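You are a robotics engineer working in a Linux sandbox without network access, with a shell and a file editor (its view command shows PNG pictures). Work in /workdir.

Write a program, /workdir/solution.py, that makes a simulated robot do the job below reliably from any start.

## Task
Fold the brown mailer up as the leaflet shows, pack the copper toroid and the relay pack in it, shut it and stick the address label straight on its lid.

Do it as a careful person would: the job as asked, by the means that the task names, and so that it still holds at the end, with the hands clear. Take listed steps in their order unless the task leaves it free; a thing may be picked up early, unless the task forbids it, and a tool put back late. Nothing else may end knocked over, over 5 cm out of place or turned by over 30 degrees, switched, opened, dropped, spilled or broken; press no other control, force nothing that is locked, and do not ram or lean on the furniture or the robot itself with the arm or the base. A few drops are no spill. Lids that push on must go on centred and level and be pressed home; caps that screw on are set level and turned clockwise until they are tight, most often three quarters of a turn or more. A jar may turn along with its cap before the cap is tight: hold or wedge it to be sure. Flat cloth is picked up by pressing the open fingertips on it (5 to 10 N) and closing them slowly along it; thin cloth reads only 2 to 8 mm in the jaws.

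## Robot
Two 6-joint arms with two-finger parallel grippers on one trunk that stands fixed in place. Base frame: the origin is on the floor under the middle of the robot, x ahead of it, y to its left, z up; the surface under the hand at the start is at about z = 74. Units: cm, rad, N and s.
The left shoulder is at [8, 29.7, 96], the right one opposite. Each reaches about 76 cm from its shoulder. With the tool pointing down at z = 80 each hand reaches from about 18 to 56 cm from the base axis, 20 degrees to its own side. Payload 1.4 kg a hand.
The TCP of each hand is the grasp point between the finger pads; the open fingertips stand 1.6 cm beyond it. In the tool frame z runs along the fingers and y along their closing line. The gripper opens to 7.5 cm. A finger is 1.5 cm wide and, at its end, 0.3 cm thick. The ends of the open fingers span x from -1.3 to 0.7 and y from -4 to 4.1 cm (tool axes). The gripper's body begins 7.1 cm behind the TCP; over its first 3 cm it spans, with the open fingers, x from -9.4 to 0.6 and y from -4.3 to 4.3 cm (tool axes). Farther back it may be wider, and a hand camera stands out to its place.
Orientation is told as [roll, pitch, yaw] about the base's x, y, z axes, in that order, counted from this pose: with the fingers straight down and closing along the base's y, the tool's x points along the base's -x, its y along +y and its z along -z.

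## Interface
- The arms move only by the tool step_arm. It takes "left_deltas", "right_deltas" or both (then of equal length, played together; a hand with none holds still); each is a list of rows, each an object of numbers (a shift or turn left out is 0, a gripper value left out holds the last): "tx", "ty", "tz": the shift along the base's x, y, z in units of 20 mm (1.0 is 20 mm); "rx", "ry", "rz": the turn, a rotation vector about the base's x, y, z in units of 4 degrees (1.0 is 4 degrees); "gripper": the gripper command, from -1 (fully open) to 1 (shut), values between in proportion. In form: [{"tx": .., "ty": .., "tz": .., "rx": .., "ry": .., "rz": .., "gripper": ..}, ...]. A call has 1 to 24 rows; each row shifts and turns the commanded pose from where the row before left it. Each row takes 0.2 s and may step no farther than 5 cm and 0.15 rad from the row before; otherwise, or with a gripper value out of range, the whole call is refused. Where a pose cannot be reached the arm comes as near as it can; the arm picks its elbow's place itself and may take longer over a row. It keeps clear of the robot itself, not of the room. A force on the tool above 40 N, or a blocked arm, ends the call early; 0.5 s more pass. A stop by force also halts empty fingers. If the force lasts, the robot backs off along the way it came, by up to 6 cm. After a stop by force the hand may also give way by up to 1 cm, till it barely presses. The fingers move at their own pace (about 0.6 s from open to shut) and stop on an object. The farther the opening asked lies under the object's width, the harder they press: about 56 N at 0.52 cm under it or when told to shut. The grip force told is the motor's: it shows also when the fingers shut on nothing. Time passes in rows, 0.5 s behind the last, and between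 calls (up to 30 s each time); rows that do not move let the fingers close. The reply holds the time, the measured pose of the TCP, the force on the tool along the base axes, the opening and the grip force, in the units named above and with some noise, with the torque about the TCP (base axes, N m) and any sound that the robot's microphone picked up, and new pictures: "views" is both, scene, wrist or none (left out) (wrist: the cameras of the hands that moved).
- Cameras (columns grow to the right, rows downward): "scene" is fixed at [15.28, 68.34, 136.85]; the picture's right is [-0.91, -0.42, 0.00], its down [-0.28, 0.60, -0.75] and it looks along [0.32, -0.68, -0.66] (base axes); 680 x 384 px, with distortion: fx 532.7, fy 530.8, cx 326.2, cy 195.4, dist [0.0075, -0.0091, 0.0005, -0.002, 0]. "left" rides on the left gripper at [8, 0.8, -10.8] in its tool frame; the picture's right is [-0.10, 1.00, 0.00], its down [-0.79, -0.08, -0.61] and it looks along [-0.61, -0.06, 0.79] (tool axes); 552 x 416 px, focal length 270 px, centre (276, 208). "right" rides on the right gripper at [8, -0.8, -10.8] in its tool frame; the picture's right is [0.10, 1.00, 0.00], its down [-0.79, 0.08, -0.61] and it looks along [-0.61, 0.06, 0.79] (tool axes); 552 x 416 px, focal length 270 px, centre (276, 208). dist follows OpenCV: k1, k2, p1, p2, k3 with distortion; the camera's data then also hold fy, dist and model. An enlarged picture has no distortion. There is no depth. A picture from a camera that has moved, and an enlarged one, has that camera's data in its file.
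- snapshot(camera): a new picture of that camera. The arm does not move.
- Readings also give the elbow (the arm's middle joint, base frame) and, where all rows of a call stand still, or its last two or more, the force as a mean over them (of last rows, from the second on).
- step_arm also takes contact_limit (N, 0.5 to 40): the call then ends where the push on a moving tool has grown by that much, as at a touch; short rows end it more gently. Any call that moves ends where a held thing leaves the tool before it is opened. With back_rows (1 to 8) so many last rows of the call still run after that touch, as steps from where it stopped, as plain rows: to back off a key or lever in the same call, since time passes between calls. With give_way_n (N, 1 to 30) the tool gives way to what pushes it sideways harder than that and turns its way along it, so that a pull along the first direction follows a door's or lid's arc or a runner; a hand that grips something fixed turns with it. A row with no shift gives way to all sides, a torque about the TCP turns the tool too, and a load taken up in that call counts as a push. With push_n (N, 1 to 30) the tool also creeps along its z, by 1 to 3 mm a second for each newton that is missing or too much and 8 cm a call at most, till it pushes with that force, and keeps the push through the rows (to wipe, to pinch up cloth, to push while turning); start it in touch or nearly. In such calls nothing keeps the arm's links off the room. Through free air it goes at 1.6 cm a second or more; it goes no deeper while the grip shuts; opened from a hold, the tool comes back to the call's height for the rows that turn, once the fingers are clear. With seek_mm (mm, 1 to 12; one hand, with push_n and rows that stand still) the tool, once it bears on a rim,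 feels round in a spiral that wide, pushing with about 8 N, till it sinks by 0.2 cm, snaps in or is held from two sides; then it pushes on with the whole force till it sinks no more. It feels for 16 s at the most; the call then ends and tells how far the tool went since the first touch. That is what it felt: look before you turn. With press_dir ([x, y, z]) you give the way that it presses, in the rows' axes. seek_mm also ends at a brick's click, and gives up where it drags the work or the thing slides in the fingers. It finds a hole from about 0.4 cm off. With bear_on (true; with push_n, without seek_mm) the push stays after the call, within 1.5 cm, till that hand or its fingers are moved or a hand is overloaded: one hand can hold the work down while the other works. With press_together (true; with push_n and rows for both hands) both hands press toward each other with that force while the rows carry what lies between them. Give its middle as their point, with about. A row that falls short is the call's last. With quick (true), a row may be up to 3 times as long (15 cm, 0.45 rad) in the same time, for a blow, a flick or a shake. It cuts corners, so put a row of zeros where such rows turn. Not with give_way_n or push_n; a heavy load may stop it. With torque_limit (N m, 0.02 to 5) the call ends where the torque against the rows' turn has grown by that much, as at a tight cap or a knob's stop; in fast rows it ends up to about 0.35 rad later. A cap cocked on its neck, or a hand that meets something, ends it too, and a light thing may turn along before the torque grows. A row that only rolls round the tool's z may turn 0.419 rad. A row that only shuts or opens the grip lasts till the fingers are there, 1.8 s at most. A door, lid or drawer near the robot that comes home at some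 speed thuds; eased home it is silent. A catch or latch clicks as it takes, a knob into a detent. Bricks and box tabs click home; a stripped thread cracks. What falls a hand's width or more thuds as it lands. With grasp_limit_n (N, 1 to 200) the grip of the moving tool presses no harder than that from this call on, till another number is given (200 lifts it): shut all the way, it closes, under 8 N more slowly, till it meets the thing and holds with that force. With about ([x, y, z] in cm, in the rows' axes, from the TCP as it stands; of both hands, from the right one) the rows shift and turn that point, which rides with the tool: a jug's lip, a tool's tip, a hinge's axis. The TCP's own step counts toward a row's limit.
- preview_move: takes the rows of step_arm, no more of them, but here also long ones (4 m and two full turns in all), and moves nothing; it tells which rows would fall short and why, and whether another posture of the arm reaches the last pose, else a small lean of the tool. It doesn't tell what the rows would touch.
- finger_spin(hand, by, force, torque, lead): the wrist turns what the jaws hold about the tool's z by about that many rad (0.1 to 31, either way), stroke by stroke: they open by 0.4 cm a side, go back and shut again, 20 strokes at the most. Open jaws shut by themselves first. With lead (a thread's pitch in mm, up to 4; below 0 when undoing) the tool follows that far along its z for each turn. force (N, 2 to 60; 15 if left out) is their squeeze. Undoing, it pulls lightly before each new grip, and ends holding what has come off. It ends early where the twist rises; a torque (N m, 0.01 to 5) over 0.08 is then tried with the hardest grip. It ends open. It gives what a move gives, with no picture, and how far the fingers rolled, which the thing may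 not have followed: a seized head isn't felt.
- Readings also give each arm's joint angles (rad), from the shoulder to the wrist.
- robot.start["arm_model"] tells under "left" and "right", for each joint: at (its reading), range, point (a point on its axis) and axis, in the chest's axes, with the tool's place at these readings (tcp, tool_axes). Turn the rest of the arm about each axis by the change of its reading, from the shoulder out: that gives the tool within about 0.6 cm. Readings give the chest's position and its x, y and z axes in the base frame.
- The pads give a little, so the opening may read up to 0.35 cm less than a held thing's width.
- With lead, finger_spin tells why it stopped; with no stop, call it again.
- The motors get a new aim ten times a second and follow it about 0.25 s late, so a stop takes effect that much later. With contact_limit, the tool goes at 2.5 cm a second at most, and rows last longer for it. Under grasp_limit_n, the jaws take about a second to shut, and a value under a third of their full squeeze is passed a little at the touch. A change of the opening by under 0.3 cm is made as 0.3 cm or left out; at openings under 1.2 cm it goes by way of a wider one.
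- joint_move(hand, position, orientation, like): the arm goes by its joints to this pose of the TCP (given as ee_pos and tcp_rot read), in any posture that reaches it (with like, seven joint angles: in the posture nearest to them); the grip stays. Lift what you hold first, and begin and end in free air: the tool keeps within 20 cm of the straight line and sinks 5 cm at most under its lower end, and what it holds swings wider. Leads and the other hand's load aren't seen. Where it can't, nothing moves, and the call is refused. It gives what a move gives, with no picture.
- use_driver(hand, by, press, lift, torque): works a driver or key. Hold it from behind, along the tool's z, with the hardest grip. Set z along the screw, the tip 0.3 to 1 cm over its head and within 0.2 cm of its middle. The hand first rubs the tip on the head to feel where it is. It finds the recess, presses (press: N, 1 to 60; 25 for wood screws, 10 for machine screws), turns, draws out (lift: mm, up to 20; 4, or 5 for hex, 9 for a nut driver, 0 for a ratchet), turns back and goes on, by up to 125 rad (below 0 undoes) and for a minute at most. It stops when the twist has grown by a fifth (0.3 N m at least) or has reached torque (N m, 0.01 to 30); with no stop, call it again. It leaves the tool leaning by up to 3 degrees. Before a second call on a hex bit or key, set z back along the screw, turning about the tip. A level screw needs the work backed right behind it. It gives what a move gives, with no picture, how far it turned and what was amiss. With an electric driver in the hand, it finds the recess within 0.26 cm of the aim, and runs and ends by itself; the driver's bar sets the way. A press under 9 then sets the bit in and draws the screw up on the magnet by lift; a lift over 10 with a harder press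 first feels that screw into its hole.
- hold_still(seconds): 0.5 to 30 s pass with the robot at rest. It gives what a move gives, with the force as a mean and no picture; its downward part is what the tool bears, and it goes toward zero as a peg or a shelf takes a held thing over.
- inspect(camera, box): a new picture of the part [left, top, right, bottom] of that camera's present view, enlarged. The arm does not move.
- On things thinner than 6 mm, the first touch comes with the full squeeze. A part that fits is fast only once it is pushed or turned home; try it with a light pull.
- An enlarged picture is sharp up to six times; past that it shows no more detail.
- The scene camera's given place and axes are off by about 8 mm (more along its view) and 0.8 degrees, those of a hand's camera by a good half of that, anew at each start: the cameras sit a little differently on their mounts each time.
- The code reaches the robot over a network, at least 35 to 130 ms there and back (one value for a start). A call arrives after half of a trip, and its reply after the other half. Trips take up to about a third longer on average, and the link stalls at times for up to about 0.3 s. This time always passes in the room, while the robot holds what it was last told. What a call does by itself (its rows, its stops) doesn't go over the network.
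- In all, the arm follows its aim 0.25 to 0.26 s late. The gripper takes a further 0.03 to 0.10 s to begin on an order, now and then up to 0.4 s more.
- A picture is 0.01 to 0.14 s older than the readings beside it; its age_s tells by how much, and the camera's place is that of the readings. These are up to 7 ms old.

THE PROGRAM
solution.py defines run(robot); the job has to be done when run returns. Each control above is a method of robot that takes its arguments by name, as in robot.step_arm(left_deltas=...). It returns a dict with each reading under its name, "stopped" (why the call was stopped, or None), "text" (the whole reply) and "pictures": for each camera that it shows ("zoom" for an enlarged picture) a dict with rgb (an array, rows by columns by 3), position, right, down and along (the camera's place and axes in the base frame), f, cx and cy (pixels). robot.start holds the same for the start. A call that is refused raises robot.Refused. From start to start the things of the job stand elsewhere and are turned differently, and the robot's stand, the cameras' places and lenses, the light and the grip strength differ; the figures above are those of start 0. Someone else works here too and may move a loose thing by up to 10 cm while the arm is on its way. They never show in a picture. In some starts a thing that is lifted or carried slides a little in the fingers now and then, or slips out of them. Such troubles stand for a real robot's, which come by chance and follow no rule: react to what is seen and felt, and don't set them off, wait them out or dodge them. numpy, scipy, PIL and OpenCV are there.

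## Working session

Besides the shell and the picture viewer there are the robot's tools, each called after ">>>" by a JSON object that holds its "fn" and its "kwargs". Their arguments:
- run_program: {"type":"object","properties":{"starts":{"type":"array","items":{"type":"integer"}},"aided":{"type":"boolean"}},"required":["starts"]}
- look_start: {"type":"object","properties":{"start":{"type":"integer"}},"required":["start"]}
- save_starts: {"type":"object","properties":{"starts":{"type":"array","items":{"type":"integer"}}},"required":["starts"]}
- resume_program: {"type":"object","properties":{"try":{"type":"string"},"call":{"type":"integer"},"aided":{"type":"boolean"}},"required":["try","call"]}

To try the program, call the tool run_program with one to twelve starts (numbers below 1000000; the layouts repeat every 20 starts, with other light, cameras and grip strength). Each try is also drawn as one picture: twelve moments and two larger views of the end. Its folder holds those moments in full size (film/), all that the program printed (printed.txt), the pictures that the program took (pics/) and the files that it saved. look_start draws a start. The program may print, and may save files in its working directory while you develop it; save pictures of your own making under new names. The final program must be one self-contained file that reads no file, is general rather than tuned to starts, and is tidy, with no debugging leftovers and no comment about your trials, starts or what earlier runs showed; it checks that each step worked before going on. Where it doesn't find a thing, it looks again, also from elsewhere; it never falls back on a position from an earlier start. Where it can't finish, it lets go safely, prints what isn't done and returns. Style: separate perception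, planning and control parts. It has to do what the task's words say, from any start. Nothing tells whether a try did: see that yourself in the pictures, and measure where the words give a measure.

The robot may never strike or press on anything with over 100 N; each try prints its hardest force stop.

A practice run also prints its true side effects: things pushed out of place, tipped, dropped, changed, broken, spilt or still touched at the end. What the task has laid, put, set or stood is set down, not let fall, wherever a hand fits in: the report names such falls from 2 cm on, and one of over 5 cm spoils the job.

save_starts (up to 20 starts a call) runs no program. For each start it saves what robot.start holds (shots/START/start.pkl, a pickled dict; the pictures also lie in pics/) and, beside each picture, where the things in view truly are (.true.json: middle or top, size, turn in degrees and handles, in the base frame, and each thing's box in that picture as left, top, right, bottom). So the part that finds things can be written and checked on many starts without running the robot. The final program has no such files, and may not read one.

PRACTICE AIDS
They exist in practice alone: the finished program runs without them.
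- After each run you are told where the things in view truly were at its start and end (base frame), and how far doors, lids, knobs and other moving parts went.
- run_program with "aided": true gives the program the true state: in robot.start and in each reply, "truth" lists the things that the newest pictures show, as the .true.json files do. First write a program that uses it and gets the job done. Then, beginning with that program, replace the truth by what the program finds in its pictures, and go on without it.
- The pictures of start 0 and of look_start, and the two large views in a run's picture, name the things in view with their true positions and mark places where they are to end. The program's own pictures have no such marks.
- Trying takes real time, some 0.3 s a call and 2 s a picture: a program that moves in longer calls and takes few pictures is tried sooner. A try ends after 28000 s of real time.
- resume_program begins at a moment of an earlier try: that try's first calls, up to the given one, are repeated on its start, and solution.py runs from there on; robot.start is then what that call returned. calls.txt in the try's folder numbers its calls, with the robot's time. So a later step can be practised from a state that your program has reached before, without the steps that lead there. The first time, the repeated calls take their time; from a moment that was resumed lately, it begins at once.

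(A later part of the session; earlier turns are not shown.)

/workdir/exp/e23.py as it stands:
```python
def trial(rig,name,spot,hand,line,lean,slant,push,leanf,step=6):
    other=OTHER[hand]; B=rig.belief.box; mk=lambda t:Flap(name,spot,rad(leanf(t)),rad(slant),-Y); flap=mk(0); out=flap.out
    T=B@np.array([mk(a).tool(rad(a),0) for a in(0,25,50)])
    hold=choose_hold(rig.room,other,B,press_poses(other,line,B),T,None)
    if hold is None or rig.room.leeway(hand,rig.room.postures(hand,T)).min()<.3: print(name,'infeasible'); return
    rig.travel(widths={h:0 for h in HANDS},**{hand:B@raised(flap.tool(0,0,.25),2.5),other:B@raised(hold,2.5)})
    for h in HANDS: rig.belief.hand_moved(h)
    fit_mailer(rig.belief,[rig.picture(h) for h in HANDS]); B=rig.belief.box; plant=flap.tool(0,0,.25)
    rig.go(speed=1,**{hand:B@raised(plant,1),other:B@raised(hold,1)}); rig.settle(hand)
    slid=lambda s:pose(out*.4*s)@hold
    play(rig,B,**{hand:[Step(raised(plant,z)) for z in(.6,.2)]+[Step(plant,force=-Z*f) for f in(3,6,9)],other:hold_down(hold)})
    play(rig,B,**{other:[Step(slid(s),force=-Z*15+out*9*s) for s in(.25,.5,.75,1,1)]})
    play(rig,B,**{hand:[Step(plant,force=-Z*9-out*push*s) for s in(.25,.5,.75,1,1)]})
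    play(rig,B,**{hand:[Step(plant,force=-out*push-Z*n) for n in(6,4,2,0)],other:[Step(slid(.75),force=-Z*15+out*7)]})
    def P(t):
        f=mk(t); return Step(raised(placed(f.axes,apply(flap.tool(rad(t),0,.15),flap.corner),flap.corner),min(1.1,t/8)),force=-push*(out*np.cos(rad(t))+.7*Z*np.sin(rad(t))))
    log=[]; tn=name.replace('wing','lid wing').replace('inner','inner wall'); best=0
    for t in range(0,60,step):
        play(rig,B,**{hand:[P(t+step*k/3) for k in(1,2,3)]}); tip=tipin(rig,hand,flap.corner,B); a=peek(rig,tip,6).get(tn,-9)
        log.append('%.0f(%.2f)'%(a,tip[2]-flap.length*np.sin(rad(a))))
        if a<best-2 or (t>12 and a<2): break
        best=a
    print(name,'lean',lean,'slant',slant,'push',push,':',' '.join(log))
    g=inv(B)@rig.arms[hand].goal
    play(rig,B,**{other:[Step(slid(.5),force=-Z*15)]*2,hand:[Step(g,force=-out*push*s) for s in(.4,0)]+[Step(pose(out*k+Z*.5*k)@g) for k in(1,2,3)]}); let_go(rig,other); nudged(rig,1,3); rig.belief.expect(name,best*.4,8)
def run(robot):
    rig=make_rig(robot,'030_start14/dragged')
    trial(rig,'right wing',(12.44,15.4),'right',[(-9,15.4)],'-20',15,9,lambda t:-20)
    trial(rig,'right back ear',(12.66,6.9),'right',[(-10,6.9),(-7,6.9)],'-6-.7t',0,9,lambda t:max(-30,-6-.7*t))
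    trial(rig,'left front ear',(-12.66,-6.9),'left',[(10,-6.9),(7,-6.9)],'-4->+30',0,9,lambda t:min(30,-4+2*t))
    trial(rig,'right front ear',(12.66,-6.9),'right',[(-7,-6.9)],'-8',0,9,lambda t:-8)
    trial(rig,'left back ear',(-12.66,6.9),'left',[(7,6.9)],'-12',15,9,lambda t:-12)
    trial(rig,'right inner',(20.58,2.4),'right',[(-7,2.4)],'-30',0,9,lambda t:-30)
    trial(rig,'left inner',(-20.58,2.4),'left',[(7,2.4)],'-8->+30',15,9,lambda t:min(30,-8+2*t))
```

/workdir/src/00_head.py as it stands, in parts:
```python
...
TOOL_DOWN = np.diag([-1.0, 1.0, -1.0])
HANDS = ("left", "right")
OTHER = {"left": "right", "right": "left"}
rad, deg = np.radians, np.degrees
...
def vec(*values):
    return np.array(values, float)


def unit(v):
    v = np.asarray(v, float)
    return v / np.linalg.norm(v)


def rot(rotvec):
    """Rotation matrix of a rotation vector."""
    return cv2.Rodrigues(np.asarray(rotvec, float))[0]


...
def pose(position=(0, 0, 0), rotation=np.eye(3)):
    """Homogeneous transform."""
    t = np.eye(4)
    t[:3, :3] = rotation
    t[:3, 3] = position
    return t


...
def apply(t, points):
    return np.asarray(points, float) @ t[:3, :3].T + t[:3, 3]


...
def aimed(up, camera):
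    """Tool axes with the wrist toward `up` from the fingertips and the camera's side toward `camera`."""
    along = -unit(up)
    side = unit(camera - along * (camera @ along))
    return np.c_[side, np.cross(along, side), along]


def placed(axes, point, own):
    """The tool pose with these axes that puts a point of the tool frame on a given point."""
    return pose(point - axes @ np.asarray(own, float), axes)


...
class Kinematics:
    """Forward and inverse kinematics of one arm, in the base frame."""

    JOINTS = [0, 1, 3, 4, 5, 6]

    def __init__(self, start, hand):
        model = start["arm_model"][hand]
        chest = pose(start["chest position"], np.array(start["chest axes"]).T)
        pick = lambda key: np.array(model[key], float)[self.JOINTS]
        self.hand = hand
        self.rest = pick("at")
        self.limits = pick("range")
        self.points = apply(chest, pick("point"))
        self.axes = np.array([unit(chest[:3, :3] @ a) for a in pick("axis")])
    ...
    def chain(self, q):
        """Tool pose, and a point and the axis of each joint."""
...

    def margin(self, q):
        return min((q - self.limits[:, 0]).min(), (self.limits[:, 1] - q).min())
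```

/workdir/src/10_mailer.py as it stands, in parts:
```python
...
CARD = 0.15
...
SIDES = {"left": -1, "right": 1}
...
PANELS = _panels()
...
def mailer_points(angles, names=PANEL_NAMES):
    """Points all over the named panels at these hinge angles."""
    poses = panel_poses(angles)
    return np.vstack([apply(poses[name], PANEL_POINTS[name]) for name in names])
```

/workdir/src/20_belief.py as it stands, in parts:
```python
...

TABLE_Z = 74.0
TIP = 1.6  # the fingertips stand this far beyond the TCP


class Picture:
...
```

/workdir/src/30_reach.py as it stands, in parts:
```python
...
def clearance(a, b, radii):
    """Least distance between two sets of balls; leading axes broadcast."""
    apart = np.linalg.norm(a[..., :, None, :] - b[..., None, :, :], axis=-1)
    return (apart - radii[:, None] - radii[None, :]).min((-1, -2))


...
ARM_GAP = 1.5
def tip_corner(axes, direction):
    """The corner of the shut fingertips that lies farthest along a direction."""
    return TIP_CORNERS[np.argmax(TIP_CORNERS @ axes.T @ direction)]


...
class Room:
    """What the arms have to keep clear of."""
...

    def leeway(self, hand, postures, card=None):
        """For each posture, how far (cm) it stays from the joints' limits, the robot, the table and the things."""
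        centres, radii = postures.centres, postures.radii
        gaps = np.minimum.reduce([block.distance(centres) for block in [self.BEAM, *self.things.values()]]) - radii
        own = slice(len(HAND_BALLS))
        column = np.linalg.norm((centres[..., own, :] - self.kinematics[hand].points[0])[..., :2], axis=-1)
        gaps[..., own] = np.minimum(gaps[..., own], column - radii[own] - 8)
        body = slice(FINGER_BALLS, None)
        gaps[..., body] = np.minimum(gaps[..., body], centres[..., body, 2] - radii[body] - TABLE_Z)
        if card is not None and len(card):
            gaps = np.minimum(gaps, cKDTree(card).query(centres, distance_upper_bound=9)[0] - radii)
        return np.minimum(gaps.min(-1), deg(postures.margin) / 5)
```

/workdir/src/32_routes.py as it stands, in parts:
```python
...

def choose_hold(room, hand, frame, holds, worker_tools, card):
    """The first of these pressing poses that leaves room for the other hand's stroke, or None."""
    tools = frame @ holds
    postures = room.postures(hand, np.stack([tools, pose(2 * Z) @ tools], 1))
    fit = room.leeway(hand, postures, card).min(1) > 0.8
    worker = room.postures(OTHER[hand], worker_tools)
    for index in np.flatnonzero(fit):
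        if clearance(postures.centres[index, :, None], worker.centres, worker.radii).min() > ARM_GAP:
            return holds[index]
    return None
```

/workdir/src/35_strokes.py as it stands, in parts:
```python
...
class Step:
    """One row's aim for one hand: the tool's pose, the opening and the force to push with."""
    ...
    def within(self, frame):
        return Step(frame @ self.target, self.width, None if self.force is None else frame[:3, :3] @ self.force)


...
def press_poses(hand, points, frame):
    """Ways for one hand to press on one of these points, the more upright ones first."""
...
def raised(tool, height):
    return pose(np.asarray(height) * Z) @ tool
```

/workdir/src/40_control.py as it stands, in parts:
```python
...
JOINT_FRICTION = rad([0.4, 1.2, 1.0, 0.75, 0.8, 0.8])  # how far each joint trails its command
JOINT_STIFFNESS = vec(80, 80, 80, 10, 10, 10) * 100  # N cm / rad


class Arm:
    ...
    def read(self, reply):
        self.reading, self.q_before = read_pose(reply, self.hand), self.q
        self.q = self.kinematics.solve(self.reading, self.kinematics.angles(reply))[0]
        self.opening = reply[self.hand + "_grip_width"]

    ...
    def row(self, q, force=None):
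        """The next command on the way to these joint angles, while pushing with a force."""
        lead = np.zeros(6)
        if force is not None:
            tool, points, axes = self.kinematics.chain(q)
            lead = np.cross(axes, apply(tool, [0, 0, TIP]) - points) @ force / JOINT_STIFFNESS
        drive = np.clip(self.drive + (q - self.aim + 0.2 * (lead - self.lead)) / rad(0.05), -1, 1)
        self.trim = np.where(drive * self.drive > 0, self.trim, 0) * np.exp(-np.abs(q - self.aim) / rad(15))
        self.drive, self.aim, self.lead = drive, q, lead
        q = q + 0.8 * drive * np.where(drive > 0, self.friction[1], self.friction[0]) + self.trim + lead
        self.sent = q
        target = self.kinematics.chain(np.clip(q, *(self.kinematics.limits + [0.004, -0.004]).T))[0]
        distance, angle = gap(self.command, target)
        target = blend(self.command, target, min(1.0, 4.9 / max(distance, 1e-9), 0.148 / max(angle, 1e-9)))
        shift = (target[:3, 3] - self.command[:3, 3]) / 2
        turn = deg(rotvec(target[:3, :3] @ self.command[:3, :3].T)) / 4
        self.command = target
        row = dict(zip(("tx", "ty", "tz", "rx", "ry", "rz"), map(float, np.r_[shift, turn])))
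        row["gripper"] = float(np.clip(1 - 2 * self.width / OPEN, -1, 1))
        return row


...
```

```bash
cd /workdir
python3 - <<'E'
p='/workdir/src/00_head.py'; s=open(p).read()
s=s.replace('''    def margin(self, q):
        return min((q - self.limits[:, 0]).min(), (self.limits[:, 1] - q).min())
''','''    def lead(self, q, force):
        """How far the soft joints' commands must lie beyond q for the fingertips to push with a force."""
        tool, points, axes = self.chain(q)
        return np.cross(axes, apply(tool, [0, 0, TIP]) - points) @ force / self.STIFFNESS
''').replace('''    JOINTS = [0, 1, 3, 4, 5, 6]
''','''    JOINTS = [0, 1, 3, 4, 5, 6]
    STIFFNESS = vec(80, 80, 80, 10, 10, 10) * 100  # N cm / rad
''').replace('''HANDS = ("left", "right")
''','''TABLE_Z = 74.0
TIP = 1.6  # the fingertips stand this far beyond the TCP
HANDS = ("left", "right")
''')
open(p,'w').write(s)
p='/workdir/src/20_belief.py'; s=open(p).read()
s=s.replace('''TABLE_Z = 74.0
TIP = 1.6  # the fingertips stand this far beyond the TCP

''','')
open(p,'w').write(s)
p='/workdir/src/40_control.py'; s=open(p).read()
s=s.replace('''        lead = np.zeros(6)
        if force is not None:
            tool, points, axes = self.kinematics.chain(q)
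            lead = np.cross(axes, apply(tool, [0, 0, TIP]) - points) @ force / JOINT_STIFFNESS
''','''        lead = np.zeros(6) if force is None else self.kinematics.lead(q, force)
''').replace("JOINT_STIFFNESS = vec(80, 80, 80, 10, 10, 10) * 100  # N cm / rad\n","")
open(p,'w').write(s)
p='/workdir/src/30_reach.py'; s=open(p).read()
s=s.replace('''    def leeway(self''','''    def commanded(self, hand, steps):
        """The postures that the motors are sent to for these steps, which lie beyond the true ones in a push."""
        arm = self.kinematics[hand]
        angles = self.postures(hand, [step.target for step in steps]).q
        return self.postures(hand, [step.target if step.force is None else arm.chain(q + arm.lead(q, step.force))[0]
                                    for step, q in zip(steps, angles)])

    def leeway(self''')
open(p,'w').write(s)
p='/workdir/src/32_routes.py'; s=open(p).read()
a=s.index('def choose_hold')
s=s[:a]+'''def choose_hold(room, hand, frame, holds, force, stroke, card):
    """The first of these pressing poses that leaves room for the other hand's stroke, or None."""
    tools = frame @ holds
    postures = room.postures(hand, np.stack([tools, raised(tools, 2)], 1))
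    fit = room.leeway(hand, postures, card).min(1) > 0.8
    worker = room.commanded(OTHER[hand], [step.within(frame) for step in stroke])
    for index in np.flatnonzero(fit):
        if clearance(postures.centres[index, :, None], worker.centres, worker.radii).min() > ARM_GAP:
            pushing = room.commanded(hand, [Step(holds[index], force=force).within(frame)])
            if pushing.margin[0] > rad(2) and clearance(pushing.centres, worker.centres, worker.radii).min() > ARM_GAP:
                return holds[index]
    return None
'''
open(p,'w').write(s)
p='/workdir/exp/e23.py'; s=open(p).read()
s=s.replace("hold=choose_hold(rig.room,other,B,press_poses(other,line,B),T,None)","hold=choose_hold(rig.room,other,B,press_poses(other,line,B),-Z*15+out*9,[Step(mk(a).tool(rad(a),0),force=-out*push*np.cos(rad(a))) for a in(0,25,55)],None)")
s=s.replace("[(-9,15.4)]","[(-11,15.4)]").replace("[(-7,-6.9)]","[(-7,-6.9),(-11,-6.9)]")
open(p,'w').write(s)
E
python3 build.py exp/dev.py exp/skills.py exp/e23.py
```

```text
(no output)
```

>>> {"fn": "resume_program", "kwargs": {"try": "030_start14", "call": 36, "aided": true}}

```text
start 14: the program crashed; ended at 136 s after 77 calls; force stops 0; side effects: order right front ear is still touched; picture: runs/036_start14/film.png
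truly, at the start (base frame, cm): brown mailer middle [38.2, 2.4, 74.1], turned -85.0 degrees; copper toroid middle [48.5, 26.3, 74.8], turned 20.0 degrees; brown mailer inside top [38.6, 2.4, 74.3], turned -85.0 degrees; relay pack middle [32.5, 27.2, 74.8], turned -124.0 degrees; address label middle [57.9, -29.0, 81.6], turned -109.0 degrees; brown mailer left wall top middle [36.9, 17.1, 74.1], turned to -0.0 degrees (shut 90.0, open 0.0); brown mailer left inner wall middle [36.7, 20.1, 74.1], turned to -0.0 degrees (shut 90.0, open 0.0); brown mailer left outer wall middle [37.2, 14.0, 74.1], turned to -0.0 degrees (shut 90.0, open 0.0); brown mailer right front ear middle [32.0, -8.7, 74.1], turned to -0.0 degrees (shut 90.0, open 0.0); brown mailer left front ear middle [30.2, 12.1, 74.1], turned to -0.0 degrees (shut 90.0, open 0.0); brown mailer front wall middle [31.0, 1.7, 74.1], turned to 0.0 degrees (shut 90.0, open 0.0); brown mailer left back ear middle [44.5, 13.4, 74.1], turned to 0.0 degrees (shut 90.0, open 0.0); brown mailer right outer wall middle [39.3, -9.2, 74.1], turned to -0.0 degrees (shut 90.0, open 0.0); brown mailer right wall top middle [39.5, -12.4, 74.1], turned to -0.0 degrees (shut 90.0, open 0.0); brown mailer right inner wall middle [39.8, -15.4, 74.1], turned to -0.0 degrees (shut 90.0, open 0.0); brown mailer left lid wing middle [51.8, 13.3, 74.1], turned to 0.0 degrees (shut 90.0, open 0.0)
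truly, at the end (base frame, cm): brown mailer middle [34.1, -1.9, 74.2], turned -96.0 degrees; copper toroid middle [48.5, 26.3, 74.8], turned 20.0 degrees; brown mailer inside top [34.5, -2.0, 74.3], turned -96.0 degrees; relay pack middle [32.5, 27.2, 74.8], turned -124.0 degrees; address label middle [57.9, -29.0, 81.6], turned -109.0 degrees; brown mailer right front ear middle [25.8, -11.5, 74.1], turned to -0.0 degrees (shut 90.0, open 0.0); brown mailer left front ear middle [28.1, 9.2, 74.2], turned to 0.0 degrees (shut 90.0, open 0.0); brown mailer left outer wall middle [35.4, 9.6, 74.2], turned to 0.1 degrees (shut 90.0, open 0.0); brown mailer left wall top middle [35.8, 12.8, 74.2], turned to 0.2 degrees (shut 90.0, open 0.0); brown mailer right outer wall middle [32.8, -13.5, 74.1], turned to 0.1 degrees (shut 90.0, open 0.0); brown mailer right wall top middle [32.5, -16.6, 74.2], turned to 0.1 degrees (shut 90.0, open 0.0); brown mailer left inner wall middle [36.1, 15.8, 74.2], turned to -0.0 degrees (shut 90.0, open 0.0); brown mailer front wall middle [26.8, -1.1, 74.2], turned to -0.0 degrees (shut 90.0, open 0.0); brown mailer right inner wall middle [32.1, -19.7, 74.2], turned to -0.0 degrees (shut 90.0, open 0.0); brown mailer right back ear middle [40.2, -12.4, 75.7], turned to 52.4 degrees (shut 90.0, open 0.0); brown mailer left back ear middle [42.4, 7.6, 74.2], turned to -0.0 degrees (shut 90.0, open 0.0)
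truly, parts that move: brown mailer left wall top turns from 90 (shut) to 0 (open) degrees: -0 at the start, -0 to 0.2 on the way, 0.2 at the end; brown mailer left inner wall turns from 90 (shut) to 0 (open) degrees: -0 at the start, -0 to -0 on the way, -0 at the end; brown mailer left outer wall turns from 90 (shut) to 0 (open) degrees: -0 at the start, -0 to 0.1 on the way, 0.1 at the end; brown mailer right front ear turns from 90 (shut) to 0 (open) degrees: -0 at the start, -0 to 0.1 on the way, -0 at the end; brown mailer left front ear turns from 90 (shut) to 0 (open) degrees: -0 at the start, -0 to -0 on the way, 0 at the end; brown mailer front wall turns from 90 (shut) to 0 (open) degrees: 0 at the start, 0 to 0.1 on the way, -0 at the end; brown mailer left back ear turns from 90 (shut) to 0 (open) degrees: 0 at the start, 0 to 0.1 on the way, -0 at the end; brown mailer right outer wall turns from 90 (shut) to 0 (open) degrees: -0 at the start, -0 to 0.1 on the way, 0.1 at the end
right wing lean -20 slant 15 push 9 : 5(0.02) 7(0.05) 16(0.02) 21(-0.00) 25(-0.03) 37(-0.07) 44(-0.12) 54(-0.16) 67(-0.15) 73(-0.13)
right back ear lean -6-.7t slant 0 push 9 : 18(0.02) 37(-0.07) 46(-0.09) 57(-0.14) 71(-0.15) 77(-0.13) 82(-0.12) 89(-0.09) 96(-0.12) 100(-0.09)
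   [113] right hand out of reach, approached as far as the arm can: row 5 (row 5: the arm would meet the robot's body; short by 1.2 cm and 0.035 rad)
Traceback (most recent call last):
  File "solution.py", line 1126, in run
    trial(rig,'left front ear',(-12.66,-6.9),'left',[(10,-6.9),(7,-6.9)],'-4->+30',0,9,lambda t:min(30,-4+2*t))
    ~~~~~^^^^^^^^^^^^^^^^^^^^^^^^^^^^^^^^^^^^^^^^^^^^^^^^^^^^^^^^^^^^^^^^^^^^^^^^^^^^^^^^^^^^^^^^^^^^^^^^^^^^^^
  File "solution.py", line 1107, in trial
    play(rig,B,**{hand:[Step(raised(plant,z)) for z in(.6,.2)]+[Step(plant,force=-Z*f) for f in(3,6,9)],other:hold_down(hold)})
    ~~~~^^^^^^^^^^^^^^^^^^^^^^^^^^^^^^^^^^^^^^^^^^^^^^^^^^^^^^^^^^^^^^^^^^^^^^^^^^^^^^^^^^^^^^^^^^^^^^^^^^^^^^^^^^^^^^^^^^^^^^^
  File "solution.py", line 1037, in play
    return rig.play({h:[s.within(frame) for s in p] for h,p in paths.items()})
           ~~~~~~~~^^^^^^^^^^^^^^^^^^^^^^^^^^^^^^^^^^^^^^^^^^^^^^^^^^^^^^^^^^^
  File "solution.py", line 879, in play
    if not self.send(rows, **options):
           ~~~~~~~~~^^^^^^^^^^^^^^^^^
  File "solution.py", line 859, in send
    raise Trouble("a move fell short")
<run_path>.Trouble: a move fell short
```

```bash
cd /workdir
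cat > src/35_strokes.py <<'E'
# ---------------------------------------------------------------- planning: strokes, in the mailer's frame

PRESS, PUSH = 15.0, 9.0  # N: the holding hand's press, and the push on an edge that makes it stick to a finger


class Step:
    """One row's aim for one hand: the tool's pose, the opening and the force to push with."""

    def __init__(self, target, width=None, force=None):
        self.target, self.width, self.force = target, width, force

    def within(self, frame):
        return Step(frame @ self.target, self.width, None if self.force is None else frame[:3, :3] @ self.force)


def raised(tool, height):
    return pose(height * Z) @ tool


class Flap:
    """A panel with a shut fingertip at its outer edge."""

    def __init__(self, name, spot, lean, slant, camera):
        """spot: the point on the flat edge. The finger leans outward and slants along the edge by these degrees."""
        _, point, axis, _ = PANELS[name]
        self.name, self.out = name, np.cross(Z, axis)
        self.length = (vec(*spot, 0) - point) @ self.out
        self.hinge = vec(*spot, CARD / 2) - self.length * self.out
        self.edge = vec(*spot, 0)
        self.axes = aimed(Z + self.out * math.tan(rad(lean)) + slant, camera)
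        self.corner = tip_corner(self.axes, -self.out - Z)
        self.upright = rad(90 - lean + 8 * abs(self.axes[:, 1] @ self.out))

    def direction(self, angle):
        return self.out * math.cos(angle) + Z * math.sin(angle)

    def tool(self, angle, depth=0.0, beyond=0.0):
        """The tool's pose with the panel's edge lying on the finger, `depth` above its tip."""
        tip = (self.hinge + self.length * self.direction(angle) - depth * self.direction(max(angle, self.upright))
               - CARD / 2 * self.direction(angle + math.pi / 2))
        return placed(self.axes, tip + beyond * self.out, self.corner)


def press_poses(hand, points, frame):
    """Ways for one hand's shut fingertips to stand on one of these points, the more upright ones first."""
    side = frame[:3, :3].T @ Y * -SIDES[hand]
    near = frame[:3, :3].T @ -X
    leans = [(15, 15), (25, 0), (25, 25), (5, 30), (25, -15), (38, 0), (35, 25), (15, 40), (38, -20), (48, 0)]
    axes = [aimed(Z + side * math.tan(rad(out)) + near * math.tan(rad(back)),
                  near * math.cos(rad(turn)) + side * math.sin(rad(turn))) for out, back in leans for turn in (45, 0, 90)]
    return np.array([placed(a, vec(*point, CARD), tip_corner(a, -Z)) for point in points for a in axes])


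class Crease:
    """One way to fold a flat panel: a hand lifts its edge and folds it over while the other holds the blank."""

    DEPTH = 1.4

    def __init__(self, name, hand, spot, leans, slant, camera, anchors):
        self.name, self.hand, self.anchors = name, hand, anchors
        self.lifter, self.folder = (Flap(name, spot, lean, slant, camera) for lean in leans)
        self.hold = self.line = None

    def stroke(self, line):
        lift = [Step(self.lifter.tool(rad(angle)), force=-line * PUSH * math.cos(rad(angle))) for angle in (0, 30, 60)]
        return lift + [Step(self.folder.tool(rad(angle), self.DEPTH)) for angle in (30, 110, 178)]

    def fits(self, room, frame, card):
        """Whether both hands have room with the mailer in this frame; chooses the holding hand's pose."""
        stroke = [step.within(frame) for step in self.stroke(self.lifter.out)]
        if room.leeway(self.hand, room.postures(self.hand, [step.target for step in stroke]), card).min() < 0.5:
            return False
        if room.commanded(self.hand, stroke).margin.min() < rad(2):
            return False
        holder = OTHER[self.hand]
        for anchor in self.anchors:
            self.line = unit(self.lifter.edge - vec(*anchor, 0))
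            self.hold = choose_hold(room, holder, frame, press_poses(holder, [anchor], frame),
                                    self.line * PUSH - Z * PRESS, self.stroke(self.line), card)
            if self.hold is not None:
                return True
        return False


def creases(name):
    """The ways to fold a panel, the preferred ones first."""
    slants = lambda direction, *degrees: [direction * math.tan(rad(angle)) for angle in degrees]
    if name == "tuck":
        return [Crease(name, hand, (4 * s, 24.02), (lean, lean + 8), slant, -Y, [(2 * s, v) for v in (-2, 7, -7.5)])
                for lean in (-27, -33) for slant_angle in (0, 15) for hand, s in SIDES.items()
                for slant in slants(s * X, slant_angle)]
    if name == "front":
        return [Crease(name, hand, (5 * s, -10.2), (-20, -10), slant, s * X, [(u * s, v) for u, v in ((2, 14), (-3, 14), (-5, 7))])
                for slant_angle in (10, 25) for hand, s in SIDES.items() for slant in slants(s * X, slant_angle)]
    hand = name.split()[0]
    s = SIDES[hand]
    if name.endswith("wing"):
        return [Crease(name, hand, (12.44 * s, 15.4), (-20, 5), slant, -Y, [(-10.5 * s, 7.5), (-3 * s, 13)])
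                for slant in slants(-Y, 12, 22, 32)]
    return [Crease(name, hand, (20.58 * s, -2.4), (-20, 5), slant, -Y, [(-5 * s, -1), (-7 * s, -1)])
            for slant in slants(-Y, 12, 22, 0)]
E
cat > an7.py <<'E'
import pickle,glob,time,sys
for f in sorted(glob.glob('src/*.py')): exec(open(f).read())
np.set_printoptions(precision=1,suppress=True,linewidth=200)
st=pickle.load(open('shots/14/start.pkl','rb')); room=Room({h:Kinematics(st,h) for h in HANDS})
def test(name,up,yaws=(-105,-90,-75)):
    print(name); opts=creases(name); pts=mailer_points({n:rad(90) for n in up}); pts=pts[pts[:,2]>.5]
    for x in range(26,45,3):
        row=''
        for yaw in yaws:
          for y in range(-12,13,3):
            F=pose((x,y,74),rot(Z*rad(yaw))); ch='.'
            for k,c in enumerate(opts):
                if c.fits(room,F,apply(F,pts)): ch=str(k); break
            row+='%2s'%ch
          row+='  |'
        print(x,row)
test('right wing',[]); test('left wing',['right wing']); test('tuck',['right wing','left wing']); test('front',['right wing','left wing','tuck'])
E
time python3 an7.py
```

```text
right wing
26  0 0 0 0 0 0 0 0 0  | 0 0 0 0 0 0 0 0 1  | 0 0 0 0 0 0 1 1 2  |
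29  0 0 0 0 0 0 0 0 1  | 0 0 0 0 0 0 0 1 2  | 0 0 0 0 0 1 1 2 2  |
32  0 0 0 0 0 0 0 1 2  | 0 0 0 0 0 1 1 2 2  | 0 0 0 0 1 1 2 2 .  |
35  0 0 0 0 0 0 1 2 .  | 0 0 0 0 1 1 2 2 .  | 0 0 0 1 1 2 2 . .  |
38  0 0 0 0 1 1 2 2 .  | 0 0 1 1 1 2 2 . .  | 0 1 1 1 2 2 . . .  |
41  0 1 1 1 2 2 . . .  | 1 1 1 2 2 2 . . .  | 1 1 2 2 2 . . . .  |
44  1 1 2 2 2 . . . .  | 1 2 2 2 . . . . .  | 2 2 2 . . . . . .  |
left wing
26  2 1 1 0 0 0 0 0 0  | 1 0 0 0 0 0 0 0 0  | 0 0 0 0 0 0 0 0 0  |
29  2 2 1 1 0 0 0 0 0  | 2 1 0 0 0 0 0 0 0  | 1 0 0 0 0 0 0 0 0  |
32  . 2 2 1 1 0 0 0 0  | 2 2 1 1 0 0 0 0 0  | 2 1 0 0 0 0 0 0 0  |
35  . . 2 2 1 1 0 0 0  | . 2 2 1 1 0 0 0 0  | . 2 1 0 0 0 0 0 0  |
38  . . . 2 2 1 1 1 0  | . . 2 2 1 1 1 0 0  | . 2 2 1 1 0 0 0 0  |
41  . . . . 2 2 2 1 1  | . . . 2 2 2 1 1 1  | . . . 2 2 1 1 1 0  |
44  . . . . . . 2 2 2  | . . . . . 2 2 2 1  | . . . . 2 2 2 1 1  |
tuck
26  1 1 1 1 0 0 0 0 0  | 1 1 0 0 0 0 0 0 0  | 0 0 0 0 0 0 0 0 0  |
29  1 1 1 1 1 1 0 0 0  | 1 1 1 0 0 0 0 0 0  | 1 0 0 0 0 0 0 0 0  |
32  1 1 1 1 1 1 3 0 0  | 1 1 1 1 2 0 0 0 0  | 1 1 0 0 0 0 0 0 0  |
35  1 1 1 1 3 3 3 3 4  | 1 3 3 7 6 4 2 2 0  | 5 2 2 2 0 0 0 0 0  |
38  1 3 3 3 3 7 7 . .  | 5 7 7 . . . 6 6 4  | . . 6 6 2 2 2 0 0  |
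41  7 7 7 7 . . . . .  | . . . . . . . . .  | . . . . . 6 6 6 4  |
44  . . . . . . . . .  | . . . . . . . . .  | . . . . . . . . .  |
front
26  . . . . . . . . .  | . . . . . . . . .  | . . . . . . . . .  |
29  2 2 2 2 2 2 2 2 2  | . . . . . . . . .  | 3 3 3 3 3 3 3 3 3  |
32  0 0 0 0 0 0 0 0 0  | 0 0 0 0 0 0 0 0 0  | 0 0 0 0 0 0 0 0 0  |
35  0 0 0 0 0 0 0 0 0  | 0 0 0 0 0 0 0 0 0  | 0 0 0 0 0 0 0 0 0  |
38  1 0 0 0 0 0 0 0 0  | 0 0 0 0 0 0 0 0 0  | 0 0 0 0 0 0 0 0 0  |
41  1 1 0 0 0 0 0 0 0  | 1 1 0 0 0 0 0 0 0  | 1 0 0 0 0 0 0 0 0  |
44  3 1 1 1 0 0 0 0 0  | 1 1 1 0 0 0 0 0 0  | 1 1 0 0 0 0 0 0 2  |
real	0m12.619s
user	0m11.380s
sys	0m1.277s
```

```bash
cd /workdir && ls && wc -l src/*.py exp/dev.py exp/skills.py
```

```text
an1.py
an2.py
an3.py
an4.py
an5.py
an6.py
an7.py
build.py
calfit.py
calmodel.py
coll.pkl
collx.npy
exp
geo0.py
kp.py
last.sh
lay.py
mont.py
pics
reach.py
rect.py
runs
shots
solution.py
src
start0
v
  160 src/00_head.py
   70 src/10_mailer.py
  272 src/20_belief.py
  110 src/30_reach.py
   74 src/32_routes.py
  101 src/35_strokes.py
  182 src/40_control.py
   73 exp/dev.py
   81 exp/skills.py
 1123 total
```

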